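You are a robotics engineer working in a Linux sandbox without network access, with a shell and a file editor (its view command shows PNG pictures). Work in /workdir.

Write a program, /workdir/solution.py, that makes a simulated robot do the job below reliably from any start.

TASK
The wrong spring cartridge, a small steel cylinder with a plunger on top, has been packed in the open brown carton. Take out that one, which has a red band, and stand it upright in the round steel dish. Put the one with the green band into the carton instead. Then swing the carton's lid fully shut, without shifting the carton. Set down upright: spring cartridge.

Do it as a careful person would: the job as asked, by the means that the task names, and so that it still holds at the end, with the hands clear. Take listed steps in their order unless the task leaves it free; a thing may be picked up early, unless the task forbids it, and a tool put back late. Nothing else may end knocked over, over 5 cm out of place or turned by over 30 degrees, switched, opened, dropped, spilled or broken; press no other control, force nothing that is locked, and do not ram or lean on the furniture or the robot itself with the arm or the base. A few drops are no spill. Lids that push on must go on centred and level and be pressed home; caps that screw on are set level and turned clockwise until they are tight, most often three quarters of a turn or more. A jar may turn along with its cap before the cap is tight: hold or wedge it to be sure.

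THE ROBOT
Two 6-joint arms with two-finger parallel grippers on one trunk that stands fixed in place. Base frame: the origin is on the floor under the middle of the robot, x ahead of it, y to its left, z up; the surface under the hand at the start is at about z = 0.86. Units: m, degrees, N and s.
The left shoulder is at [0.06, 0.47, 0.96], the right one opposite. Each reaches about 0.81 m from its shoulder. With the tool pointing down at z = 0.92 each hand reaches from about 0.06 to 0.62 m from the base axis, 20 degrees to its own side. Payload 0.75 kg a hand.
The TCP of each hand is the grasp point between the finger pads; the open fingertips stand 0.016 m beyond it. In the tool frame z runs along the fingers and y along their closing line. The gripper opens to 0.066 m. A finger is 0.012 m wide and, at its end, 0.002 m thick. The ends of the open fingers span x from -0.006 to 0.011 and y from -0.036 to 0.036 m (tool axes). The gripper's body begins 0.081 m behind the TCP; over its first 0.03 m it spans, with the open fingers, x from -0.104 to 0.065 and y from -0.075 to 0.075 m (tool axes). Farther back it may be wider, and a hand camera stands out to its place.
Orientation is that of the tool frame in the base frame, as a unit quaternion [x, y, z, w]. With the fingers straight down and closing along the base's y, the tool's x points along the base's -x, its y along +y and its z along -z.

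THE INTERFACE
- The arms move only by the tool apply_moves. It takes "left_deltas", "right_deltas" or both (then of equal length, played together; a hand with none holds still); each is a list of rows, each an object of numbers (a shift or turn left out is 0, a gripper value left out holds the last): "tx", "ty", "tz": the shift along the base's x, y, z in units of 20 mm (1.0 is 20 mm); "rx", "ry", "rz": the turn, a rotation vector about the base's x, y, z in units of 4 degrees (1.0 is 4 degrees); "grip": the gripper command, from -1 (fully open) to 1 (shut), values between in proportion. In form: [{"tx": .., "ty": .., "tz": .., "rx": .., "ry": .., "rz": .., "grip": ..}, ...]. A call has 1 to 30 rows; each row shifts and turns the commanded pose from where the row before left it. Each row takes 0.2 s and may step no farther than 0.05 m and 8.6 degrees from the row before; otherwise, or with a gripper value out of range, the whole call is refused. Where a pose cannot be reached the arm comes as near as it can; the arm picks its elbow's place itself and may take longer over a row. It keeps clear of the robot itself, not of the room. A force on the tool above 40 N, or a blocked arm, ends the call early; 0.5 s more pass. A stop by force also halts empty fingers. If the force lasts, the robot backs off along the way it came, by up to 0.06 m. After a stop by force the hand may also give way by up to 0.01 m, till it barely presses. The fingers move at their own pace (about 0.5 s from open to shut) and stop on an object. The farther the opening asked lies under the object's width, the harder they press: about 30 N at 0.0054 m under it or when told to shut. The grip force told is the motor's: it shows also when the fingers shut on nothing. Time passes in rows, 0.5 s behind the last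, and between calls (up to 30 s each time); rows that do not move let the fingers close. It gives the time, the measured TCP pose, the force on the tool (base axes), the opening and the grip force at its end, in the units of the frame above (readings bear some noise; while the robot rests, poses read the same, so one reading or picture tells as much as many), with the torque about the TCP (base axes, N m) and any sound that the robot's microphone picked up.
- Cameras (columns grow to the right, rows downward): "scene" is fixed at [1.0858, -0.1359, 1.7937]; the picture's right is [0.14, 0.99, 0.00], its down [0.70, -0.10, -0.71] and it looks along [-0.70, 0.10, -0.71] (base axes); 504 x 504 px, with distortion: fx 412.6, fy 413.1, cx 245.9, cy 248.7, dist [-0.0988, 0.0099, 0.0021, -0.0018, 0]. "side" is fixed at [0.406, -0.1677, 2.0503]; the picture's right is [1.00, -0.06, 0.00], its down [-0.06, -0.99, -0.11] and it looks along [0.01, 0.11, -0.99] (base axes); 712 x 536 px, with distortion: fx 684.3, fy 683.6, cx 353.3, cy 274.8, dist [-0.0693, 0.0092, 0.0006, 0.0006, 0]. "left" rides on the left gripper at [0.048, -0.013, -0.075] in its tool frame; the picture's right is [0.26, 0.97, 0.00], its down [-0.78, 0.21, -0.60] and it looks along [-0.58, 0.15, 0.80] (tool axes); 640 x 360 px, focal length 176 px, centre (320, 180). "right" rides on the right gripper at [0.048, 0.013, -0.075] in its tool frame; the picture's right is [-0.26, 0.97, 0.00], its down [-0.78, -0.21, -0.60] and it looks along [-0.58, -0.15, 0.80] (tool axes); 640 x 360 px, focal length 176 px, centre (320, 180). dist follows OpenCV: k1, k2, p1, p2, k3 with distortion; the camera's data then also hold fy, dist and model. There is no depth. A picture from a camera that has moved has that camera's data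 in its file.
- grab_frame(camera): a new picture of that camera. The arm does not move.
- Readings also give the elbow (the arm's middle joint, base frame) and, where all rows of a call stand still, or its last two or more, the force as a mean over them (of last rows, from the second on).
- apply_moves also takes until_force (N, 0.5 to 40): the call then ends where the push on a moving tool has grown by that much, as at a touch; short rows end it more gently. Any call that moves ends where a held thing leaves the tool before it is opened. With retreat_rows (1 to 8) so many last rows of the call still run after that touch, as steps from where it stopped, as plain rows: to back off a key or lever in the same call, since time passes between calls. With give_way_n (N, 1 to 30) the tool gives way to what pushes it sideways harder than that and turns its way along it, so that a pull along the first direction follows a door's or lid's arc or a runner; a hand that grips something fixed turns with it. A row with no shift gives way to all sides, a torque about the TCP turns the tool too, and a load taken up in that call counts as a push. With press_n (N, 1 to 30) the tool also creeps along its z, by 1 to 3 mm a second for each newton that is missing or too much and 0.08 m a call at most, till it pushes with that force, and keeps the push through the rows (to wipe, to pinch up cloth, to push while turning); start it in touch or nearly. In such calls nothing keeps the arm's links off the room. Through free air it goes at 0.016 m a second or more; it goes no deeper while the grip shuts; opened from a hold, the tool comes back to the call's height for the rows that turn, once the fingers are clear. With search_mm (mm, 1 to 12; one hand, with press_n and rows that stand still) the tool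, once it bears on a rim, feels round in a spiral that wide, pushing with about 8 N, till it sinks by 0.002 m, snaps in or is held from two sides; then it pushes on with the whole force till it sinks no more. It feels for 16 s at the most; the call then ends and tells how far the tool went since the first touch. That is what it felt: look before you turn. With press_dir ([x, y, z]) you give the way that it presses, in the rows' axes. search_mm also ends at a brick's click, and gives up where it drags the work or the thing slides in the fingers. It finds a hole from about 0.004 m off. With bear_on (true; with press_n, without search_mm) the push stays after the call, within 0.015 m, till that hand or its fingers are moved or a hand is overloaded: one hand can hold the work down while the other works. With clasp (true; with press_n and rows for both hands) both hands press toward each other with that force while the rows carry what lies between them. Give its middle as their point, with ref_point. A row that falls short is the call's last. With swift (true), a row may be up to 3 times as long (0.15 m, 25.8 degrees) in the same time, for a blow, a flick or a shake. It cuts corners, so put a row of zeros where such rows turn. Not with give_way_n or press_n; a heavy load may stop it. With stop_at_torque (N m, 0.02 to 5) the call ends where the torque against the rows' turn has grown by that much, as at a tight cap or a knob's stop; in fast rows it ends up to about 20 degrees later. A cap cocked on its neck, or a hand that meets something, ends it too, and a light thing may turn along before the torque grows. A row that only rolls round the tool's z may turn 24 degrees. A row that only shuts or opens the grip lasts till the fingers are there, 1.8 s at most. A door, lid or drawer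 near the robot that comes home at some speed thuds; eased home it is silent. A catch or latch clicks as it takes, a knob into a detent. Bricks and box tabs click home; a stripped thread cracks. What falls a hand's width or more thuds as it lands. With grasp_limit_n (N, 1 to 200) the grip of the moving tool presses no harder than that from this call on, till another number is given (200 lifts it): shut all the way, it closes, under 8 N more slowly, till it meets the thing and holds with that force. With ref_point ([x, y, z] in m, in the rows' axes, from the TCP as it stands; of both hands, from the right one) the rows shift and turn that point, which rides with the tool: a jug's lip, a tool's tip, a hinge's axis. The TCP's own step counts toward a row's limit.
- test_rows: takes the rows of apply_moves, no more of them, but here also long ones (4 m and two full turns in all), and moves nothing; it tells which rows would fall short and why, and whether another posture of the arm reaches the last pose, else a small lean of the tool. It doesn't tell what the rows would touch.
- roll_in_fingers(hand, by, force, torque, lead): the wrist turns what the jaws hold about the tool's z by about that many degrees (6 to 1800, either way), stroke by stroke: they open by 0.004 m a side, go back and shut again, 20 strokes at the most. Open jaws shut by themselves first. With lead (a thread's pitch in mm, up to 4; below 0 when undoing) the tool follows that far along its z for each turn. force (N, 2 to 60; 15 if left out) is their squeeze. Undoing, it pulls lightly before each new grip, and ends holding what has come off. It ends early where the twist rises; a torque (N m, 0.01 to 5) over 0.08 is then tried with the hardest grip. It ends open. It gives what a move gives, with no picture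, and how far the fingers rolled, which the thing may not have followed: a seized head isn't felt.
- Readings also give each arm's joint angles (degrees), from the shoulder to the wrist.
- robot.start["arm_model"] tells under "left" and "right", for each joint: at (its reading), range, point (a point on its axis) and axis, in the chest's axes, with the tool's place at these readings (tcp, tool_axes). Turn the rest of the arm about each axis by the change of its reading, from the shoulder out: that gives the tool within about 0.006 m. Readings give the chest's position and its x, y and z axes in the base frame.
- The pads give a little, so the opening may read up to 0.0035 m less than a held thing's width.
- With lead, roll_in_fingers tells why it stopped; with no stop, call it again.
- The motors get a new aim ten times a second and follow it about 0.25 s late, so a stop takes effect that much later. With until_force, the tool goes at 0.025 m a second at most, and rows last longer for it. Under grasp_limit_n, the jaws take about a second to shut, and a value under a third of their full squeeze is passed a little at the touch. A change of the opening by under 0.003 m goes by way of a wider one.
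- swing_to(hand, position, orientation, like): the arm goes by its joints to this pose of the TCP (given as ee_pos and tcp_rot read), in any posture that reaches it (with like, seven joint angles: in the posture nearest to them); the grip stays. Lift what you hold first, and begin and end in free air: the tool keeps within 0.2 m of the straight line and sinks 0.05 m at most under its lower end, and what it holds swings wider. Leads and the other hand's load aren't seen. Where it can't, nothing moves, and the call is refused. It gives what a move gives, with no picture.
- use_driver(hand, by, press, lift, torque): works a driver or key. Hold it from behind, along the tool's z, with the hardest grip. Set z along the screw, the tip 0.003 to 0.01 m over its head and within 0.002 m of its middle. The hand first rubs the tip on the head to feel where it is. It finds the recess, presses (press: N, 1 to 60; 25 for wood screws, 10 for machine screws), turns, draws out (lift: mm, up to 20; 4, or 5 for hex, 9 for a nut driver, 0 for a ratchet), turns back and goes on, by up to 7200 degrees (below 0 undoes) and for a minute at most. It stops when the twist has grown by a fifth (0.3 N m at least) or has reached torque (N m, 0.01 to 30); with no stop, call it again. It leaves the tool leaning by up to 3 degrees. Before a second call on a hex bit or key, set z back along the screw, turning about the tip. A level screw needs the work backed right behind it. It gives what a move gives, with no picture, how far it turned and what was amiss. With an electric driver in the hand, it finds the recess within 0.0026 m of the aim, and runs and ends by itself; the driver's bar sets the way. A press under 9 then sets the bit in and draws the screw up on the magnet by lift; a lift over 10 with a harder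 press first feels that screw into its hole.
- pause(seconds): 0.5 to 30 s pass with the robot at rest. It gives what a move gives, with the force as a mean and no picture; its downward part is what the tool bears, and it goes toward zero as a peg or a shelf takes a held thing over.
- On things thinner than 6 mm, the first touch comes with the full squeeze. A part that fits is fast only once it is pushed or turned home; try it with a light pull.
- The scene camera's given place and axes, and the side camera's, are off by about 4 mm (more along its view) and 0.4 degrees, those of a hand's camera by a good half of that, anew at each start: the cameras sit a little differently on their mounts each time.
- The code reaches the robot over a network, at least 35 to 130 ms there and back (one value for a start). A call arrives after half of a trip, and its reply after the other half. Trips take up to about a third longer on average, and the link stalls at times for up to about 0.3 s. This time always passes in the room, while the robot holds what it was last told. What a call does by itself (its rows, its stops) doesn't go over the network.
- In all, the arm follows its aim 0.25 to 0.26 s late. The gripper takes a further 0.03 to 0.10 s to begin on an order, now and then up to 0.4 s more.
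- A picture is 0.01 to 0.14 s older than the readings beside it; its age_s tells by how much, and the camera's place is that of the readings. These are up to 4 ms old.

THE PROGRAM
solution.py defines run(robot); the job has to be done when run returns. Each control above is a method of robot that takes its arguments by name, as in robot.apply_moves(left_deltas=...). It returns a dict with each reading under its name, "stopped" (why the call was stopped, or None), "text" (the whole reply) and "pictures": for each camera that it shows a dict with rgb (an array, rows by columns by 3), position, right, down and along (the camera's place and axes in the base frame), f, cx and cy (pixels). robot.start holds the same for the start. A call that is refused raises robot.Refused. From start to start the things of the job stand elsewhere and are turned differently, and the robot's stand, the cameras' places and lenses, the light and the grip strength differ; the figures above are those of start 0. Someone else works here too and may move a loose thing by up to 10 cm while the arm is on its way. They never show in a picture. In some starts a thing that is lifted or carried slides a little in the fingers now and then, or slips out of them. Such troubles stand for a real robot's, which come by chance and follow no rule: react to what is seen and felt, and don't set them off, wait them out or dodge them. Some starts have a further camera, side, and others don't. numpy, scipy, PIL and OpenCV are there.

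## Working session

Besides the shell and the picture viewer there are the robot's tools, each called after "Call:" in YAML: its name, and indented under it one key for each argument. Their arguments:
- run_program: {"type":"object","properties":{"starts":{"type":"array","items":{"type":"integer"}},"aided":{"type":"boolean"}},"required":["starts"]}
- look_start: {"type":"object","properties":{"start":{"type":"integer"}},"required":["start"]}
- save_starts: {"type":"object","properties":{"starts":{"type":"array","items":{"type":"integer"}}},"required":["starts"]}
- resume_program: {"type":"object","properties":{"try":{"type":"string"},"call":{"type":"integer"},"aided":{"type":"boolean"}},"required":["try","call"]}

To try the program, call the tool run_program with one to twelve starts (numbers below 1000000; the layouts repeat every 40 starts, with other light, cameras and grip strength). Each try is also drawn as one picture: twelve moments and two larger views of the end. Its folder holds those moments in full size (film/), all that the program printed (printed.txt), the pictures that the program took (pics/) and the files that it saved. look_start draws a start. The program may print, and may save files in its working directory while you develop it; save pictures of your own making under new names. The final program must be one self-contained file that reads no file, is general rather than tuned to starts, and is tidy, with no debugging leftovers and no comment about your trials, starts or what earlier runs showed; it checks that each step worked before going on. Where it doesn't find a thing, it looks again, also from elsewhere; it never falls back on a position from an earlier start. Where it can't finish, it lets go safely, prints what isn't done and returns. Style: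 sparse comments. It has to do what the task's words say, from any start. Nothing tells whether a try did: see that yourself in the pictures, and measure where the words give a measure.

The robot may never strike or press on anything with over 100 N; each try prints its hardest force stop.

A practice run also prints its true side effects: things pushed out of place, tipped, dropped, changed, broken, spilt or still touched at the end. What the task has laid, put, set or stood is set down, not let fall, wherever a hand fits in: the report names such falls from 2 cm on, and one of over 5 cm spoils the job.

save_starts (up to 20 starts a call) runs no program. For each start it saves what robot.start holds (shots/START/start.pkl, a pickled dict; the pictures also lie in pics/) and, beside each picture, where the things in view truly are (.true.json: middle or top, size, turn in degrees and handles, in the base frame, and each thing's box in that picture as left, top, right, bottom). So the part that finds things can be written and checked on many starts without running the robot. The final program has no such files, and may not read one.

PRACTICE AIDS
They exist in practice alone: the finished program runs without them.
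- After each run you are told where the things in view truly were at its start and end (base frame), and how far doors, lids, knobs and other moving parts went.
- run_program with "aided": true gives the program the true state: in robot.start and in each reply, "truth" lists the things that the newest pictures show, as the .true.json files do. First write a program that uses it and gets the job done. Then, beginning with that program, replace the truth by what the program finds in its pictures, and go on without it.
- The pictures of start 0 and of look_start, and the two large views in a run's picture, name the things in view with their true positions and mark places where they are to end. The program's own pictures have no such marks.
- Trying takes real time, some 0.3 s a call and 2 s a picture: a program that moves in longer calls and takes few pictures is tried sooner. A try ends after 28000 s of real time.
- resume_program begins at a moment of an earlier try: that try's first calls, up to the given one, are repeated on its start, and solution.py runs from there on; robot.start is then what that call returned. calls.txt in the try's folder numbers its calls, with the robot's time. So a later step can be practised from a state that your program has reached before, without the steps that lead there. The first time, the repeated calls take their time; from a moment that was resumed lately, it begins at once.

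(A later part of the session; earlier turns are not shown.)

Call:
run_program:
  starts: [712,720,721,722,723,724,725,726,727,728,729]

```text
start 712: the program ran to its end; ended at 280 s after 195 calls; force stops 0; side effects: none; picture: runs/063_start712/film.png
truly, at the start (base frame, m): spring cartridge middle [0.5, -0.049, 0.876], turned -90.0 degrees; dish top [0.489, -0.256, 0.874], turned -136.0 degrees; spring cartridge middle [0.339, -0.278, 0.873], turned -117.0 degrees; parts carton middle [0.5, -0.05, 0.916], turned 0.0 degrees; carton lid middle [0.5, 0.061, 1.054], turned to 110.1 degrees (shut 0.0, open 175.0); cartridge plunger middle [0.339, -0.278, 0.892], slid to -0.0 (shut 0.0, open 0.009); tare key middle [0.57, 0.446, 0.888], slid to -0.0 (shut 0.0, open 0.002); sample key middle [0.57, 0.42, 0.888], slid to -0.0 (shut 0.0, open 0.002); steel parts dish middle [0.489, -0.256, 0.881], turned -136.0 degrees; tester power switch middle [0.578, 0.62, 0.895], turned to -35.0 degrees (shut -35.0, open 35.0); gauge zero key middle [0.629, 0.285, 0.985], slid to -0.0 (shut 0.0, open 0.002); gauge spindle middle [0.639, 0.285, 0.998], slid to -0.0 (shut 0.0, open 0.03); lifting lever middle [0.629, 0.221, 1.044], turned to 0.0 degrees (shut 0.0, open 30.0); carton tuck flap middle [0.5, 0.077, 1.128], turned to -4.0 degrees (shut -4.0, open 35.0)
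truly, at the end (base frame, m): spring cartridge middle [0.489, -0.254, 0.887], turned -84.0 degrees; dish top [0.489, -0.256, 0.874], turned -136.0 degrees; parts carton middle [0.5, -0.049, 0.916], turned 0.0 degrees; carton lid middle [0.5, -0.051, 0.972], turned to -0.0 degrees (shut 0.0, open 175.0); cartridge plunger middle [0.489, -0.254, 0.906], slid to -0.0 (shut 0.0, open 0.009); tare key middle [0.57, 0.446, 0.888], slid to -0.0 (shut 0.0, open 0.002); sample key middle [0.57, 0.42, 0.888], slid to -0.0 (shut 0.0, open 0.002); steel parts dish middle [0.489, -0.256, 0.881], turned -136.0 degrees; tester power switch middle [0.578, 0.62, 0.895], turned to -35.0 degrees (shut -35.0, open 35.0); gauge zero key middle [0.629, 0.285, 0.985], slid to -0.0 (shut 0.0, open 0.002); gauge spindle middle [0.639, 0.285, 0.998], slid to -0.0 (shut 0.0, open 0.03); lifting lever middle [0.629, 0.221, 1.044], turned to 0.0 degrees (shut 0.0, open 30.0); counting scale middle [0.66, 0.47, 0.886], turned -90.0 degrees
truly, parts that move: carton lid turns from 0 (shut) to 175 (open) degrees: 110.1 at the start, -0 to 110.2 on the way, -0 at the end; cartridge plunger slides from 0 (shut) to 9 (open) mm: -0 at the start, -0 to -0 on the way, -0 at the end; tare key slides from 0 (shut) to 2 (open) mm: -0 at the start, -0 to -0 on the way, -0 at the end; sample key slides from 0 (shut) to 2 (open) mm: -0 at the start, -0 to -0 on the way, -0 at the end; tester power switch turns from -35 (shut) to 35 (open) degrees: -35 at the start, -35 to -35 on the way, -35 at the end; gauge zero key slides from 0 (shut) to 2 (open) mm: -0 at the start, -0 to -0 on the way, -0 at the end; gauge spindle slides from 0 (shut) to 30 (open) mm: -0 at the start, -0 to -0 on the way, -0 at the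 end; lifting lever turns from 0 (shut) to 30 (open) degrees: 0 at the start, 0 to 0 on the way, 0 at the end
Trying again: the cartridge is out of sight.
Done.

start 720: the program ran to its end; ended at 245 s after 171 calls; force stops 0; side effects: none; picture: runs/063_start720/film.png
truly, at the start (base frame, m): spring cartridge middle [0.5, -0.099, 0.876], turned -90.0 degrees; dish top [0.494, -0.302, 0.874], turned -1.0 degrees; spring cartridge middle [0.364, -0.324, 0.873], turned -138.0 degrees; parts carton middle [0.5, -0.1, 0.916], turned 0.0 degrees; carton lid middle [0.5, 0.011, 1.054], turned to 110.1 degrees (shut 0.0, open 175.0); cartridge plunger middle [0.364, -0.324, 0.892], slid to -0.0 (shut 0.0, open 0.009); steel parts dish middle [0.494, -0.302, 0.881], turned -1.0 degrees; tare key middle [0.57, 0.396, 0.888], slid to -0.0 (shut 0.0, open 0.002); sample key middle [0.57, 0.37, 0.888], slid to -0.0 (shut 0.0, open 0.002); tester power switch middle [0.578, 0.57, 0.895], turned to -35.0 degrees (shut -35.0, open 35.0); gauge zero key middle [0.629, 0.235, 0.985], slid to -0.0 (shut 0.0, open 0.002); gauge spindle middle [0.639, 0.235, 0.998], slid to -0.0 (shut 0.0, open 0.03)
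truly, at the end (base frame, m): spring cartridge middle [0.495, -0.302, 0.887], turned -86.0 degrees; dish top [0.494, -0.302, 0.874], turned -1.0 degrees; parts carton middle [0.5, -0.1, 0.916], turned 0.0 degrees; carton lid middle [0.5, -0.101, 0.972], turned to -0.0 degrees (shut 0.0, open 175.0); cartridge plunger middle [0.495, -0.302, 0.906], slid to -0.0 (shut 0.0, open 0.009); steel parts dish middle [0.494, -0.302, 0.881], turned -1.0 degrees; tare key middle [0.57, 0.396, 0.888], slid to -0.0 (shut 0.0, open 0.002); sample key middle [0.57, 0.37, 0.888], slid to -0.0 (shut 0.0, open 0.002); tester power switch middle [0.578, 0.57, 0.895], turned to -35.0 degrees (shut -35.0, open 35.0); gauge zero key middle [0.629, 0.235, 0.985], slid to -0.0 (shut 0.0, open 0.002); gauge spindle middle [0.639, 0.235, 0.998], slid to -0.0 (shut 0.0, open 0.03)
truly, parts that move: carton lid turns from 0 (shut) to 175 (open) degrees: 110.1 at the start, -0 to 110.2 on the way, -0 at the end; cartridge plunger slides from 0 (shut) to 9 (open) mm: -0 at the start, -0 to -0 on the way, -0 at the end; tare key slides from 0 (shut) to 2 (open) mm: -0 at the start, -0 to -0 on the way, -0 at the end; sample key slides from 0 (shut) to 2 (open) mm: -0 at the start, -0 to -0 on the way, -0 at the end; tester power switch turns from -35 (shut) to 35 (open) degrees: -35 at the start, -35 to -35 on the way, -35 at the end; gauge zero key slides from 0 (shut) to 2 (open) mm: -0 at the start, -0 to -0 on the way, -0 at the end; gauge spindle slides from 0 (shut) to 30 (open) mm: -0 at the start, -0 to -0 on the way, -0 at the end; carton tuck flap turns from -4 (shut) to 35 (open) degrees: -4 at the start, -4 to 0.9 on the way, -0.6 at the end
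Done.

start 721: the program ran to its end; ended at 331 s after 224 calls; force stops 0; side effects: none; picture: runs/063_start721/film.png
truly, at the start (base frame, m): spring cartridge middle [0.45, 0.051, 0.876], turned -90.0 degrees; dish top [0.47, -0.15, 0.874], turned -90.0 degrees; spring cartridge middle [0.24, -0.209, 0.873], turned 157.0 degrees; parts carton middle [0.45, 0.05, 0.916], turned 0.0 degrees; carton lid middle [0.45, 0.161, 1.054], turned to 110.1 degrees (shut 0.0, open 175.0); carton tuck flap middle [0.45, 0.177, 1.128], turned to -4.0 degrees (shut -4.0, open 35.0); lifting lever middle [0.579, 0.321, 1.044], turned to 0.0 degrees (shut 0.0, open 30.0); gauge zero key middle [0.579, 0.385, 0.985], slid to -0.0 (shut 0.0, open 0.002); gauge spindle middle [0.589, 0.385, 0.998], slid to -0.0 (shut 0.0, open 0.03); sample key middle [0.52, 0.52, 0.888], slid to -0.0 (shut 0.0, open 0.002); tare key middle [0.52, 0.546, 0.888], slid to -0.0 (shut 0.0, open 0.002); cartridge plunger middle [0.24, -0.209, 0.892], slid to -0.0 (shut 0.0, open 0.009); height gauge middle [0.615, 0.385, 0.967], turned -90.0 degrees; counting scale middle [0.61, 0.57, 0.886], turned -90.0 degrees; tester power switch middle [0.528, 0.72, 0.895], turned to -35.0 degrees (shut -35.0, open 35.0); bagged timing belt middle [0.627, -0.458, 0.865], turned 6.0 degrees
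truly, at the end (base frame, m): spring cartridge middle [0.467, -0.136, 0.887], turned -109.0 degrees; dish top [0.47, -0.15, 0.874], turned -90.0 degrees; parts carton middle [0.45, 0.05, 0.916], turned 0.0 degrees; carton lid middle [0.45, 0.049, 0.972], turned to -0.0 degrees (shut 0.0, open 175.0); lifting lever middle [0.579, 0.321, 1.044], turned to 0.0 degrees (shut 0.0, open 30.0); gauge zero key middle [0.579, 0.385, 0.985], slid to -0.0 (shut 0.0, open 0.002); gauge spindle middle [0.589, 0.385, 0.998], slid to -0.0 (shut 0.0, open 0.03); sample key middle [0.52, 0.52, 0.888], slid to -0.0 (shut 0.0, open 0.002); tare key middle [0.52, 0.546, 0.888], slid to -0.0 (shut 0.0, open 0.002); height gauge middle [0.615, 0.385, 0.967], turned -90.0 degrees; counting scale middle [0.61, 0.57, 0.886], turned -90.0 degrees; tester power switch middle [0.528, 0.72, 0.895], turned to -35.0 degrees (shut -35.0, open 35.0); bagged timing belt middle [0.627, -0.458, 0.865], turned 6.0 degrees; cartridge plunger middle [0.467, -0.136, 0.906], slid to -0.0 (shut 0.0, open 0.009)
truly, parts that move: carton lid turns from 0 (shut) to 175 (open) degrees: 110.1 at the start, -0 to 110.2 on the way, -0 at the end; carton tuck flap turns from -4 (shut) to 35 (open) degrees: -4 at the start, -4 to 0.9 on the way, -0.6 at the end; lifting lever turns from 0 (shut) to 30 (open) degrees: 0 at the start, 0 to 0 on the way, 0 at the end; gauge zero key slides from 0 (shut) to 2 (open) mm: -0 at the start, -0 to -0 on the way, -0 at the end; gauge spindle slides from 0 (shut) to 30 (open) mm: -0 at the start, -0 to -0 on the way, -0 at the end; sample key slides from 0 (shut) to 2 (open) mm: -0 at the start, -0 to -0 on the way, -0 at the end; tare key slides from 0 (shut) to 2 (open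) mm: -0 at the start, -0 to -0 on the way, -0 at the end; cartridge plunger slides from 0 (shut) to 9 (open) mm: -0 at the start, -0 to -0 on the way, -0 at the end
Trying again: the cartridge is out of sight.
Done.

start 722: the program ran to its end; ended at 254 s after 169 calls; force stops 0; side effects: none; picture: runs/063_start722/film.png
truly, at the start (base frame, m): spring cartridge middle [0.45, -0.049, 0.876], turned -90.0 degrees; dish top [0.43, -0.332, 0.874], turned 23.0 degrees; spring cartridge middle [0.419, -0.188, 0.873], turned -140.0 degrees; parts carton middle [0.45, -0.05, 0.916], turned 0.0 degrees; carton lid middle [0.45, 0.061, 1.054], turned to 110.1 degrees (shut 0.0, open 175.0); steel parts dish middle [0.43, -0.332, 0.881], turned 23.0 degrees; tare key middle [0.52, 0.446, 0.888], slid to -0.0 (shut 0.0, open 0.002); sample key middle [0.52, 0.42, 0.888], slid to -0.0 (shut 0.0, open 0.002); gauge zero key middle [0.579, 0.285, 0.985], slid to -0.0 (shut 0.0, open 0.002); gauge spindle middle [0.589, 0.285, 0.998], slid to -0.0 (shut 0.0, open 0.03); tester power switch middle [0.528, 0.62, 0.895], turned to -35.0 degrees (shut -35.0, open 35.0); lifting lever middle [0.579, 0.221, 1.044], turned to 0.0 degrees (shut 0.0, open 30.0); cartridge plunger middle [0.419, -0.188, 0.892], slid to -0.0 (shut 0.0, open 0.009); counting scale middle [0.61, 0.47, 0.886], turned -90.0 degrees; carton tuck flap middle [0.45, 0.077, 1.128], turned to -4.0 degrees (shut -4.0, open 35.0); bagged timing belt middle [0.62, -0.43, 0.865], turned 16.0 degrees
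truly, at the end (base frame, m): spring cartridge middle [0.429, -0.332, 0.887], turned -93.0 degrees; dish top [0.43, -0.332, 0.874], turned 23.0 degrees; parts carton middle [0.45, -0.05, 0.916], turned 0.0 degrees; carton lid middle [0.45, -0.051, 0.972], turned to -0.0 degrees (shut 0.0, open 175.0); cartridge plunger middle [0.429, -0.332, 0.906], slid to -0.0 (shut 0.0, open 0.009); steel parts dish middle [0.43, -0.332, 0.881], turned 23.0 degrees; tare key middle [0.52, 0.446, 0.888], slid to -0.0 (shut 0.0, open 0.002); sample key middle [0.52, 0.42, 0.888], slid to -0.0 (shut 0.0, open 0.002); gauge zero key middle [0.579, 0.285, 0.985], slid to -0.0 (shut 0.0, open 0.002); gauge spindle middle [0.589, 0.285, 0.998], slid to -0.0 (shut 0.0, open 0.03); tester power switch middle [0.528, 0.62, 0.895], turned to -35.0 degrees (shut -35.0, open 35.0); lifting lever middle [0.579, 0.221, 1.044], turned to 0.0 degrees (shut 0.0, open 30.0); counting scale middle [0.61, 0.47, 0.886], turned -90.0 degrees; bagged timing belt middle [0.62, -0.43, 0.865], turned 16.0 degrees; bagged timing belt middle [0.616, -0.358, 0.867], turned -11.0 degrees; height gauge middle [0.615, 0.285, 0.967], turned -90.0 degrees
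truly, parts that move: carton lid turns from 0 (shut) to 175 (open) degrees: 110.1 at the start, 0 to 110.2 on the way, -0 at the end; tare key slides from 0 (shut) to 2 (open) mm: -0 at the start, -0 to -0 on the way, -0 at the end; sample key slides from 0 (shut) to 2 (open) mm: -0 at the start, -0 to -0 on the way, -0 at the end; gauge zero key slides from 0 (shut) to 2 (open) mm: -0 at the start, -0 to -0 on the way, -0 at the end; gauge spindle slides from 0 (shut) to 30 (open) mm: -0 at the start, -0 to -0 on the way, -0 at the end; tester power switch turns from -35 (shut) to 35 (open) degrees: -35 at the start, -35 to -35 on the way, -35 at the end; lifting lever turns from 0 (shut) to 30 (open) degrees: 0 at the start, 0 to 0 on the way, 0 at the end; cartridge plunger slides from 0 (shut) to 9 (open) mm: -0 at the start, -0 to -0 on the way, -0 at the end
Done.

start 723: the program ran to its end; ended at 257 s after 178 calls; force stops 0; side effects: none; picture: runs/063_start723/film.png
truly, at the start (base frame, m): spring cartridge middle [0.5, -0.049, 0.876], turned -90.0 degrees; dish top [0.471, -0.35, 0.874], turned -154.0 degrees; spring cartridge middle [0.285, -0.15, 0.873], turned 137.0 degrees; parts carton middle [0.5, -0.05, 0.916], turned 0.0 degrees; carton lid middle [0.5, 0.061, 1.054], turned to 110.1 degrees (shut 0.0, open 175.0); steel parts dish middle [0.471, -0.35, 0.881], turned -154.0 degrees; tare key middle [0.57, 0.446, 0.888], slid to -0.0 (shut 0.0, open 0.002); tester power switch middle [0.578, 0.62, 0.895], turned to -35.0 degrees (shut -35.0, open 35.0); gauge zero key middle [0.629, 0.285, 0.985], slid to -0.0 (shut 0.0, open 0.002); cartridge plunger middle [0.285, -0.15, 0.892], slid to -0.0 (shut 0.0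, open 0.009); gauge spindle middle [0.639, 0.285, 0.998], slid to -0.0 (shut 0.0, open 0.03); lifting lever middle [0.629, 0.221, 1.044], turned to 0.0 degrees (shut 0.0, open 30.0); carton tuck flap middle [0.5, 0.077, 1.128], turned to -4.0 degrees (shut -4.0, open 35.0)
truly, at the end (base frame, m): spring cartridge middle [0.472, -0.349, 0.887], turned -88.0 degrees; dish top [0.471, -0.35, 0.874], turned -154.0 degrees; parts carton middle [0.5, -0.05, 0.916], turned 0.0 degrees; carton lid middle [0.5, -0.051, 0.972], turned to -0.0 degrees (shut 0.0, open 175.0); cartridge plunger middle [0.472, -0.349, 0.906], slid to -0.0 (shut 0.0, open 0.009); steel parts dish middle [0.471, -0.35, 0.881], turned -154.0 degrees; tare key middle [0.57, 0.446, 0.888], slid to -0.0 (shut 0.0, open 0.002); tester power switch middle [0.578, 0.62, 0.895], turned to -35.0 degrees (shut -35.0, open 35.0); gauge zero key middle [0.629, 0.285, 0.985], slid to -0.0 (shut 0.0, open 0.002); gauge spindle middle [0.639, 0.285, 0.998], slid to -0.0 (shut 0.0, open 0.03); lifting lever middle [0.629, 0.221, 1.044], turned to 0.0 degrees (shut 0.0, open 30.0); counting scale middle [0.66, 0.47, 0.886], turned -90.0 degrees
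truly, parts that move: carton lid turns from 0 (shut) to 175 (open) degrees: 110.1 at the start, -0 to 110.2 on the way, -0 at the end; tare key slides from 0 (shut) to 2 (open) mm: -0 at the start, -0 to -0 on the way, -0 at the end; tester power switch turns from -35 (shut) to 35 (open) degrees: -35 at the start, -35 to -35 on the way, -35 at the end; gauge zero key slides from 0 (shut) to 2 (open) mm: -0 at the start, -0 to -0 on the way, -0 at the end; cartridge plunger slides from 0 (shut) to 9 (open) mm: -0 at the start, -0 to -0 on the way, -0 at the end; gauge spindle slides from 0 (shut) to 30 (open) mm: -0 at the start, -0 to -0 on the way, -0 at the end; lifting lever turns from 0 (shut) to 30 (open) degrees: 0 at the start, 0 to 0 on the way, 0 at the end; carton tuck flap turns from -4 (shut) to 35 (open) degrees: -4 at the start, -4 to 0.8 on the way, -0.6 at the end
Done.

start 724: the program ran to its end; ended at 260 s after 180 calls; force stops 0; side effects: none; picture: runs/063_start724/film.png
truly, at the start (base frame, m): spring cartridge middle [0.45, 0.001, 0.876], turned -90.0 degrees; dish top [0.444, -0.221, 0.874], turned 71.0 degrees; spring cartridge middle [0.297, -0.122, 0.873], turned 32.0 degrees; parts carton middle [0.45, 0.0, 0.916], turned 0.0 degrees; carton lid middle [0.45, 0.111, 1.054], turned to 110.1 degrees (shut 0.0, open 175.0); sample key middle [0.52, 0.47, 0.888], slid to -0.0 (shut 0.0, open 0.002); tare key middle [0.52, 0.496, 0.888], slid to -0.0 (shut 0.0, open 0.002); gauge zero key middle [0.579, 0.335, 0.985], slid to -0.0 (shut 0.0, open 0.002); gauge spindle middle [0.589, 0.335, 0.998], slid to -0.0 (shut 0.0, open 0.03); lifting lever middle [0.579, 0.271, 1.044], turned to 0.0 degrees (shut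 0.0, open 30.0); carton tuck flap middle [0.45, 0.127, 1.128], turned to -4.0 degrees (shut -4.0, open 35.0); tester power switch middle [0.528, 0.67, 0.895], turned to -35.0 degrees (shut -35.0, open 35.0); steel parts dish middle [0.444, -0.221, 0.881], turned 71.0 degrees; counting scale middle [0.61, 0.52, 0.886], turned -90.0 degrees; height gauge middle [0.615, 0.335, 0.967], turned -90.0 degrees; cartridge plunger middle [0.297, -0.122, 0.892], slid to -0.0 (shut 0.0, open 0.009)
truly, at the end (base frame, m): spring cartridge middle [0.443, -0.22, 0.887], turned -89.0 degrees; dish top [0.444, -0.221, 0.874], turned 71.0 degrees; parts carton middle [0.45, 0.0, 0.916], turned 0.0 degrees; carton lid middle [0.45, -0.001, 0.972], turned to -0.0 degrees (shut 0.0, open 175.0); sample key middle [0.52, 0.47, 0.888], slid to -0.0 (shut 0.0, open 0.002); tare key middle [0.52, 0.496, 0.888], slid to -0.0 (shut 0.0, open 0.002); gauge zero key middle [0.579, 0.335, 0.985], slid to -0.0 (shut 0.0, open 0.002); gauge spindle middle [0.589, 0.335, 0.998], slid to -0.0 (shut 0.0, open 0.03); lifting lever middle [0.579, 0.271, 1.044], turned to 0.0 degrees (shut 0.0, open 30.0); cartridge plunger middle [0.443, -0.22, 0.906], slid to -0.0 (shut 0.0, open 0.009); tester power switch middle [0.528, 0.67, 0.895], turned to -35.0 degrees (shut -35.0, open 35.0); steel parts dish middle [0.444, -0.221, 0.881], turned 71.0 degrees; counting scale middle [0.61, 0.52, 0.886], turned -90.0 degrees; height gauge middle [0.615, 0.335, 0.967], turned -90.0 degrees; bagged timing belt middle [0.627, -0.508, 0.865], turned 6.0 degrees; bagged timing belt middle [0.62, -0.38, 0.865], turned 16.0 degrees
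truly, parts that move: carton lid turns from 0 (shut) to 175 (open) degrees: 110.1 at the start, -0 to 110.2 on the way, -0 at the end; sample key slides from 0 (shut) to 2 (open) mm: -0 at the start, -0 to -0 on the way, -0 at the end; tare key slides from 0 (shut) to 2 (open) mm: -0 at the start, -0 to -0 on the way, -0 at the end; gauge zero key slides from 0 (shut) to 2 (open) mm: -0 at the start, -0 to -0 on the way, -0 at the end; gauge spindle slides from 0 (shut) to 30 (open) mm: -0 at the start, -0 to -0 on the way, -0 at the end; lifting lever turns from 0 (shut) to 30 (open) degrees: 0 at the start, 0 to 0 on the way, 0 at the end; carton tuck flap turns from -4 (shut) to 35 (open) degrees: -4 at the start, -4 to 0.8 on the way, -0.6 at the end; tester power switch turns from -35 (shut) to 35 (open) degrees: -35 at the start, -35 to -35 on the way, -35 at the end
Done.

start 725: the program ran to its end; ended at 262 s after 104 calls; force stops 0; side effects: none; picture: runs/063_start725/film.png
truly, at the start (base frame, m): spring cartridge middle [0.55, 0.051, 0.876], turned -90.0 degrees; dish top [0.553, -0.142, 0.874], turned -77.0 degrees; spring cartridge middle [0.357, -0.235, 0.873], turned -18.0 degrees; parts carton middle [0.55, 0.05, 0.916], turned 0.0 degrees; carton lid middle [0.55, 0.161, 1.054], turned to 110.1 degrees (shut 0.0, open 175.0); cartridge plunger middle [0.357, -0.235, 0.892], slid to -0.0 (shut 0.0, open 0.009); carton tuck flap middle [0.55, 0.177, 1.128], turned to -4.0 degrees (shut -4.0, open 35.0); lifting lever middle [0.679, 0.321, 1.044], turned to 0.0 degrees (shut 0.0, open 30.0); gauge zero key middle [0.679, 0.385, 0.985], slid to -0.0 (shut 0.0, open 0.002); gauge spindle middle [0.689, 0.385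, 0.998], slid to -0.0 (shut 0.0, open 0.03)
truly, at the end (base frame, m): spring cartridge middle [0.461, 0.052, 0.876], turned -93.0 degrees; dish top [0.553, -0.142, 0.874], turned -77.0 degrees; spring cartridge middle [0.357, -0.235, 0.873], turned -18.0 degrees; parts carton middle [0.55, 0.05, 0.916], turned 0.0 degrees; carton lid middle [0.55, 0.161, 1.054], turned to 110.1 degrees (shut 0.0, open 175.0); cartridge plunger middle [0.357, -0.235, 0.892], slid to -0.0 (shut 0.0, open 0.009); carton tuck flap middle [0.55, 0.177, 1.128], turned to -4.0 degrees (shut -4.0, open 35.0); lifting lever middle [0.679, 0.321, 1.044], turned to 0.0 degrees (shut 0.0, open 30.0); gauge zero key middle [0.679, 0.385, 0.985], slid to -0.0 (shut 0.0, open 0.002); gauge spindle middle [0.689, 0.385, 0.998], slid to -0.0 (shut 0.0, open 0.03)
truly, parts that move: carton lid turns from 0 (shut) to 175 (open) degrees: 110.1 at the start, 110.1 to 110.1 on the way, 110.1 at the end; cartridge plunger slides from 0 (shut) to 9 (open) mm: -0 at the start, -0 to -0 on the way, -0 at the end; carton tuck flap turns from -4 (shut) to 35 (open) degrees: -4 at the start, -4 to -4 on the way, -4 at the end; lifting lever turns from 0 (shut) to 30 (open) degrees: 0 at the start, 0 to 0 on the way, 0 at the end; gauge zero key slides from 0 (shut) to 2 (open) mm: -0 at the start, -0 to -0 on the way, -0 at the end; gauge spindle slides from 0 (shut) to 30 (open) mm: -0 at the start, -0 to -0 on the way, -0 at the end
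Trying again: the cartridge is out of sight.
Trying again: there is no clear way.
Trying again: there is no clear way.
Trying again: there is no clear way.
Trying again: there is no clear way.
Giving up: no hand can get at the red cartridge.
Not done: red cartridge upright in the dish; green cartridge upright in the carton; lid shut.

start 726: the program ran to its end; ended at 261 s after 184 calls; force stops 0; side effects: none; picture: runs/063_start726/film.png
truly, at the start (base frame, m): spring cartridge middle [0.45, -0.049, 0.876], turned -90.0 degrees; dish top [0.421, -0.332, 0.874], turned -159.0 degrees; spring cartridge middle [0.282, -0.134, 0.873], turned 150.0 degrees; parts carton middle [0.45, -0.05, 0.916], turned 0.0 degrees; carton lid middle [0.45, 0.061, 1.054], turned to 110.1 degrees (shut 0.0, open 175.0); steel parts dish middle [0.421, -0.332, 0.881], turned -159.0 degrees; tare key middle [0.52, 0.446, 0.888], slid to -0.0 (shut 0.0, open 0.002); sample key middle [0.52, 0.42, 0.888], slid to -0.0 (shut 0.0, open 0.002); gauge zero key middle [0.579, 0.285, 0.985], slid to -0.0 (shut 0.0, open 0.002); gauge spindle middle [0.589, 0.285, 0.998], slid to -0.0 (shut 0.0, open 0.03); tester power switch middle [0.528, 0.62, 0.895], turned to -35.0 degrees (shut -35.0, open 35.0); lifting lever middle [0.579, 0.221, 1.044], turned to 0.0 degrees (shut 0.0, open 30.0); test key middle [0.535, 0.654, 0.894], slid to -0.0 (shut 0.0, open 0.002); counting scale middle [0.61, 0.47, 0.886], turned -90.0 degrees; carton tuck flap middle [0.45, 0.077, 1.128], turned to -4.0 degrees (shut -4.0, open 35.0); cartridge plunger middle [0.282, -0.134, 0.892], slid to -0.0 (shut 0.0, open 0.009)
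truly, at the end (base frame, m): spring cartridge middle [0.423, -0.331, 0.887], turned -86.0 degrees; dish top [0.421, -0.332, 0.874], turned -159.0 degrees; parts carton middle [0.45, -0.05, 0.916], turned 0.0 degrees; carton lid middle [0.45, -0.051, 0.972], turned to -0.0 degrees (shut 0.0, open 175.0); cartridge plunger middle [0.423, -0.331, 0.906], slid to -0.0 (shut 0.0, open 0.009); steel parts dish middle [0.421, -0.332, 0.881], turned -159.0 degrees; tare key middle [0.52, 0.446, 0.888], slid to -0.0 (shut 0.0, open 0.002); sample key middle [0.52, 0.42, 0.888], slid to -0.0 (shut 0.0, open 0.002); gauge zero key middle [0.579, 0.285, 0.985], slid to -0.0 (shut 0.0, open 0.002); tester power switch middle [0.528, 0.62, 0.895], turned to -35.0 degrees (shut -35.0, open 35.0); gauge spindle middle [0.589, 0.285, 0.998], slid to -0.0 (shut 0.0, open 0.03); lifting lever middle [0.579, 0.221, 1.044], turned to 0.0 degrees (shut 0.0, open 30.0); test key middle [0.535, 0.654, 0.894], slid to -0.0 (shut 0.0, open 0.002); counting scale middle [0.61, 0.47, 0.886], turned -90.0 degrees; bagged timing belt middle [0.62, -0.43, 0.865], turned 16.0 degrees; height gauge middle [0.615, 0.285, 0.967], turned -90.0 degrees
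truly, parts that move: carton lid turns from 0 (shut) to 175 (open) degrees: 110.1 at the start, -0 to 110.2 on the way, -0 at the end; tare key slides from 0 (shut) to 2 (open) mm: -0 at the start, -0 to -0 on the way, -0 at the end; sample key slides from 0 (shut) to 2 (open) mm: -0 at the start, -0 to -0 on the way, -0 at the end; gauge zero key slides from 0 (shut) to 2 (open) mm: -0 at the start, -0 to -0 on the way, -0 at the end; gauge spindle slides from 0 (shut) to 30 (open) mm: -0 at the start, -0 to -0 on the way, -0 at the end; tester power switch turns from -35 (shut) to 35 (open) degrees: -35 at the start, -35 to -35 on the way, -35 at the end; lifting lever turns from 0 (shut) to 30 (open) degrees: 0 at the start, 0 to 0 on the way, 0 at the end; test key slides from 0 (shut) to 2 (open) mm: -0 at the start, -0 to -0 on the way, -0 at the end
Done.

start 727: the program ran to its end; ended at 349 s after 247 calls; force stops 12, the hardest at 40 N; side effects: none; picture: runs/063_start727/film.png
truly, at the start (base frame, m): spring cartridge middle [0.45, 0.051, 0.876], turned -90.0 degrees; dish top [0.453, -0.201, 0.874], turned 6.0 degrees; spring cartridge middle [0.315, -0.242, 0.873], turned 52.0 degrees; parts carton middle [0.45, 0.05, 0.916], turned 0.0 degrees; carton lid middle [0.45, 0.161, 1.054], turned to 110.1 degrees (shut 0.0, open 175.0); carton tuck flap middle [0.45, 0.177, 1.128], turned to -4.0 degrees (shut -4.0, open 35.0); lifting lever middle [0.579, 0.321, 1.044], turned to 0.0 degrees (shut 0.0, open 30.0); gauge zero key middle [0.579, 0.385, 0.985], slid to -0.0 (shut 0.0, open 0.002); gauge spindle middle [0.589, 0.385, 0.998], slid to -0.0 (shut 0.0, open 0.03); cartridge plunger middle [0.315, -0.242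, 0.892], slid to -0.0 (shut 0.0, open 0.009); height gauge middle [0.615, 0.385, 0.967], turned -90.0 degrees; steel parts dish middle [0.453, -0.201, 0.881], turned 6.0 degrees; counting scale middle [0.61, 0.57, 0.886], turned -90.0 degrees; tester power switch middle [0.528, 0.72, 0.895], turned to -35.0 degrees (shut -35.0, open 35.0); bagged timing belt middle [0.627, -0.458, 0.865], turned 6.0 degrees
truly, at the end (base frame, m): spring cartridge middle [0.454, -0.201, 0.887], turned -93.0 degrees; dish top [0.453, -0.201, 0.874], turned 6.0 degrees; parts carton middle [0.45, 0.049, 0.916], turned 0.0 degrees; carton lid middle [0.45, 0.048, 0.972], turned to -0.0 degrees (shut 0.0, open 175.0); lifting lever middle [0.579, 0.321, 1.044], turned to 0.0 degrees (shut 0.0, open 30.0); gauge zero key middle [0.579, 0.385, 0.985], slid to -0.0 (shut 0.0, open 0.002); gauge spindle middle [0.589, 0.385, 0.998], slid to -0.0 (shut 0.0, open 0.03); cartridge plunger middle [0.454, -0.201, 0.906], slid to -0.0 (shut 0.0, open 0.009); steel parts dish middle [0.453, -0.201, 0.881], turned 6.0 degrees; height gauge middle [0.615, 0.385, 0.967], turned -90.0 degrees; counting scale middle [0.61, 0.57, 0.886], turned -90.0 degrees; tester power switch middle [0.528, 0.72, 0.895], turned to -35.0 degrees (shut -35.0, open 35.0); bagged timing belt middle [0.627, -0.458, 0.865], turned 6.0 degrees; bagged timing belt middle [0.62, -0.33, 0.865], turned 16.0 degrees
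truly, parts that move: carton lid turns from 0 (shut) to 175 (open) degrees: 110.1 at the start, -0 to 110.2 on the way, -0 at the end; carton tuck flap turns from -4 (shut) to 35 (open) degrees: -4 at the start, -4 to 0.8 on the way, -0.6 at the end; lifting lever turns from 0 (shut) to 30 (open) degrees: 0 at the start, 0 to 0 on the way, 0 at the end; gauge zero key slides from 0 (shut) to 2 (open) mm: -0 at the start, -0 to -0 on the way, -0 at the end; gauge spindle slides from 0 (shut) to 30 (open) mm: -0 at the start, -0 to -0 on the way, -0 at the end; cartridge plunger slides from 0 (shut) to 9 (open) mm: -0 at the start, -0 to -0 on the way, -0 at the end; tester power switch turns from -35 (shut) to 35 (open) degrees: -35 at the start, -35 to -35 on the way, -35 at the end; bagged adjusting bolt top turns from 0 (shut) to 70 (open) degrees: 0.3 at the start, 0.3 to 0.3 on the way, 0.3 at the end
Trying again: stopped in row 3 (right hand): the force on the tool passed its limit at 40 N (the readings are from after the stop); the commanded pose is now the measured one.
Trying again: stopped in row 2 (right hand): the force on the tool passed its limit at 40 N (the readings are from after the stop); the commanded pose is now the measured one.
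Trying again: stopped in row 2 (right hand): the force on the tool passed its limit at 40 N (the readings are from after the stop); the commanded pose is now the measured one.
Trying again: stopped in row 3 (right hand): the force on the tool passed its limit at 40 N (the readings are from after the stop); the commanded pose is now the measured one.
Trying again: stopped in row 3 (right hand): the force on the tool passed its limit at 40 N (the readings are from after the stop); the commanded pose is now the measured one.
Trying again: stopped in row 2 (right hand): the force on the tool passed its limit at 40 N (the readings are from after the stop); the commanded pose is now the measured one.
Trying again: stopped in row 3 (right hand): the force on the tool passed its limit at 40 N (the readings are from after the stop); the commanded pose is now the measured one.
Trying again: stopped in row 3 (right hand): the force on the tool passed its limit at 40 N (the readings are from after the stop); the commanded pose is now the measured one.
Trying again: stopped in row 3 (right hand): the force on the tool passed its limit at 40 N (the readings are from after the stop); the commanded pose is now the measured one.
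Trying again: stopped in row 4 (right hand): the force on the tool passed its limit at 40 N (the readings are from after the stop); the commanded pose is now the measured one.
Trying again: stopped in row 3 (right hand): the force on the tool passed its limit at 40 N (the readings are from after the stop); the commanded pose is now the measured one.
Trying again: stopped in row 3 (right hand): the force on the tool passed its limit at 40 N (the readings are from after the stop); the commanded pose is now the measured one.
Done.

start 728: the program ran to its end; ended at 298 s after 199 calls; force stops 0; side effects: none; picture: runs/063_start728/film.png
truly, at the start (base frame, m): spring cartridge middle [0.5, -0.049, 0.876], turned -90.0 degrees; dish top [0.435, -0.354, 0.874], turned 170.0 degrees; spring cartridge middle [0.416, -0.164, 0.873], turned -157.0 degrees; parts carton middle [0.5, -0.05, 0.916], turned 0.0 degrees; carton lid middle [0.5, 0.061, 1.054], turned to 110.1 degrees (shut 0.0, open 175.0); steel parts dish middle [0.435, -0.354, 0.881], turned 170.0 degrees; tare key middle [0.57, 0.446, 0.888], slid to -0.0 (shut 0.0, open 0.002); sample key middle [0.57, 0.42, 0.888], slid to -0.0 (shut 0.0, open 0.002); tester power switch middle [0.578, 0.62, 0.895], turned to -35.0 degrees (shut -35.0, open 35.0); gauge zero key middle [0.629, 0.285, 0.985], slid to -0.0 (shut 0.0, open 0.002); gauge spindle middle [0.639, 0.285, 0.998], slid to -0.0 (shut 0.0, open 0.03); cartridge plunger middle [0.416, -0.164, 0.892], slid to -0.0 (shut 0.0, open 0.009); lifting lever middle [0.629, 0.221, 1.044], turned to 0.0 degrees (shut 0.0, open 30.0); carton tuck flap middle [0.5, 0.077, 1.128], turned to -4.0 degrees (shut -4.0, open 35.0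)
truly, at the end (base frame, m): spring cartridge middle [0.434, -0.359, 0.887], turned -126.0 degrees; dish top [0.435, -0.354, 0.874], turned 170.0 degrees; parts carton middle [0.5, -0.05, 0.916], turned 0.0 degrees; carton lid middle [0.5, -0.051, 0.972], turned to -0.0 degrees (shut 0.0, open 175.0); cartridge plunger middle [0.434, -0.359, 0.906], slid to -0.0 (shut 0.0, open 0.009); steel parts dish middle [0.435, -0.354, 0.881], turned 170.0 degrees; tare key middle [0.57, 0.446, 0.888], slid to -0.0 (shut 0.0, open 0.002); sample key middle [0.57, 0.42, 0.888], slid to -0.0 (shut 0.0, open 0.002); tester power switch middle [0.578, 0.62, 0.895], turned to -35.0 degrees (shut -35.0, open 35.0); gauge zero key middle [0.629, 0.285, 0.985], slid to -0.0 (shut 0.0, open 0.002); gauge spindle middle [0.639, 0.285, 0.998], slid to -0.0 (shut 0.0, open 0.03); lifting lever middle [0.629, 0.221, 1.044], turned to 0.0 degrees (shut 0.0, open 30.0); counting scale middle [0.66, 0.47, 0.886], turned -90.0 degrees
truly, parts that move: carton lid turns from 0 (shut) to 175 (open) degrees: 110.1 at the start, -0 to 110.2 on the way, -0 at the end; tare key slides from 0 (shut) to 2 (open) mm: -0 at the start, -0 to -0 on the way, -0 at the end; sample key slides from 0 (shut) to 2 (open) mm: -0 at the start, -0 to -0 on the way, -0 at the end; tester power switch turns from -35 (shut) to 35 (open) degrees: -35 at the start, -35 to -35 on the way, -35 at the end; gauge zero key slides from 0 (shut) to 2 (open) mm: -0 at the start, -0 to -0 on the way, -0 at the end; gauge spindle slides from 0 (shut) to 30 (open) mm: -0 at the start, -0 to -0 on the way, -0 at the end; cartridge plunger slides from 0 (shut) to 9 (open) mm: -0 at the start, -0 to 1.9 on the way, -0 at the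 end; lifting lever turns from 0 (shut) to 30 (open) degrees: 0 at the start, 0 to 0 on the way, 0 at the end
Trying again: the cartridge is out of sight.
Done.

start 729: the program ran to its end; ended at 276 s after 192 calls; force stops 4, the hardest at 40 N; side effects: none; picture: runs/063_start729/film.png
truly, at the start (base frame, m): spring cartridge middle [0.5, 0.001, 0.876], turned -90.0 degrees; dish top [0.493, -0.283, 0.874], turned -67.0 degrees; spring cartridge middle [0.344, -0.227, 0.873], turned 22.0 degrees; parts carton middle [0.5, 0.0, 0.916], turned 0.0 degrees; carton lid middle [0.5, 0.111, 1.054], turned to 110.1 degrees (shut 0.0, open 175.0); cartridge plunger middle [0.344, -0.227, 0.892], slid to -0.0 (shut 0.0, open 0.009); steel parts dish middle [0.493, -0.283, 0.881], turned -67.0 degrees; gauge zero key middle [0.629, 0.335, 0.985], slid to -0.0 (shut 0.0, open 0.002); carton tuck flap middle [0.5, 0.127, 1.128], turned to -4.0 degrees (shut -4.0, open 35.0); gauge spindle middle [0.639, 0.335, 0.998], slid to -0.0 (shut 0.0, open 0.03); lifting lever middle [0.629, 0.271, 1.044], turned to 0.0 degrees (shut 0.0, open 30.0); tester power switch middle [0.578, 0.67, 0.895], turned to -35.0 degrees (shut -35.0, open 35.0)
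truly, at the end (base frame, m): spring cartridge middle [0.496, -0.281, 0.887], turned -93.0 degrees; dish top [0.493, -0.283, 0.874], turned -67.0 degrees; parts carton middle [0.5, 0.0, 0.916], turned 0.0 degrees; carton lid middle [0.5, -0.001, 0.972], turned to -0.0 degrees (shut 0.0, open 175.0); cartridge plunger middle [0.496, -0.281, 0.906], slid to -0.0 (shut 0.0, open 0.009); steel parts dish middle [0.493, -0.283, 0.881], turned -67.0 degrees; gauge zero key middle [0.629, 0.335, 0.985], slid to -0.0 (shut 0.0, open 0.002); gauge spindle middle [0.639, 0.335, 0.998], slid to -0.0 (shut 0.0, open 0.03); lifting lever middle [0.629, 0.271, 1.044], turned to 0.0 degrees (shut 0.0, open 30.0); tester power switch middle [0.578, 0.67, 0.895], turned to -35.0 degrees (shut -35.0, open 35.0); counting scale middle [0.66, 0.52, 0.886], turned -90.0 degrees
truly, parts that move: carton lid turns from 0 (shut) to 175 (open) degrees: 110.1 at the start, -0 to 110.4 on the way, -0 at the end; cartridge plunger slides from 0 (shut) to 9 (open) mm: -0 at the start, -0 to -0 on the way, -0 at the end; gauge zero key slides from 0 (shut) to 2 (open) mm: -0 at the start, -0 to -0 on the way, -0 at the end; carton tuck flap turns from -4 (shut) to 35 (open) degrees: -4 at the start, -4 to 0.8 on the way, -0.6 at the end; gauge spindle slides from 0 (shut) to 30 (open) mm: -0 at the start, -0 to -0 on the way, -0 at the end; lifting lever turns from 0 (shut) to 30 (open) degrees: 0 at the start, 0 to 0 on the way, 0 at the end; tester power switch turns from -35 (shut) to 35 (open) degrees: -35 at the start, -35 to -35 on the way, -35 at the end; bagged timing belt top turns from 0 (shut) to 70 (open) degrees: 0 at the start, 0 to 0 on the way, 0 at the end
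Trying again: stopped in row 2 (right hand): the force on the tool passed its limit at 40 N (the readings are from after the stop); the commanded pose is now the measured one.
Trying again: stopped in row 3 (right hand): the force on the tool passed its limit at 40 N (the readings are from after the stop); the commanded pose is now the measured one.
Trying again: stopped in row 2 (right hand): the force on the tool passed its limit at 40 N (the readings are from after the stop); the commanded pose is now the measured one.
Trying again: stopped in row 2 (right hand): the force on the tool passed its limit at 40 N (the readings are from after the stop); the commanded pose is now the measured one.
Done.
```

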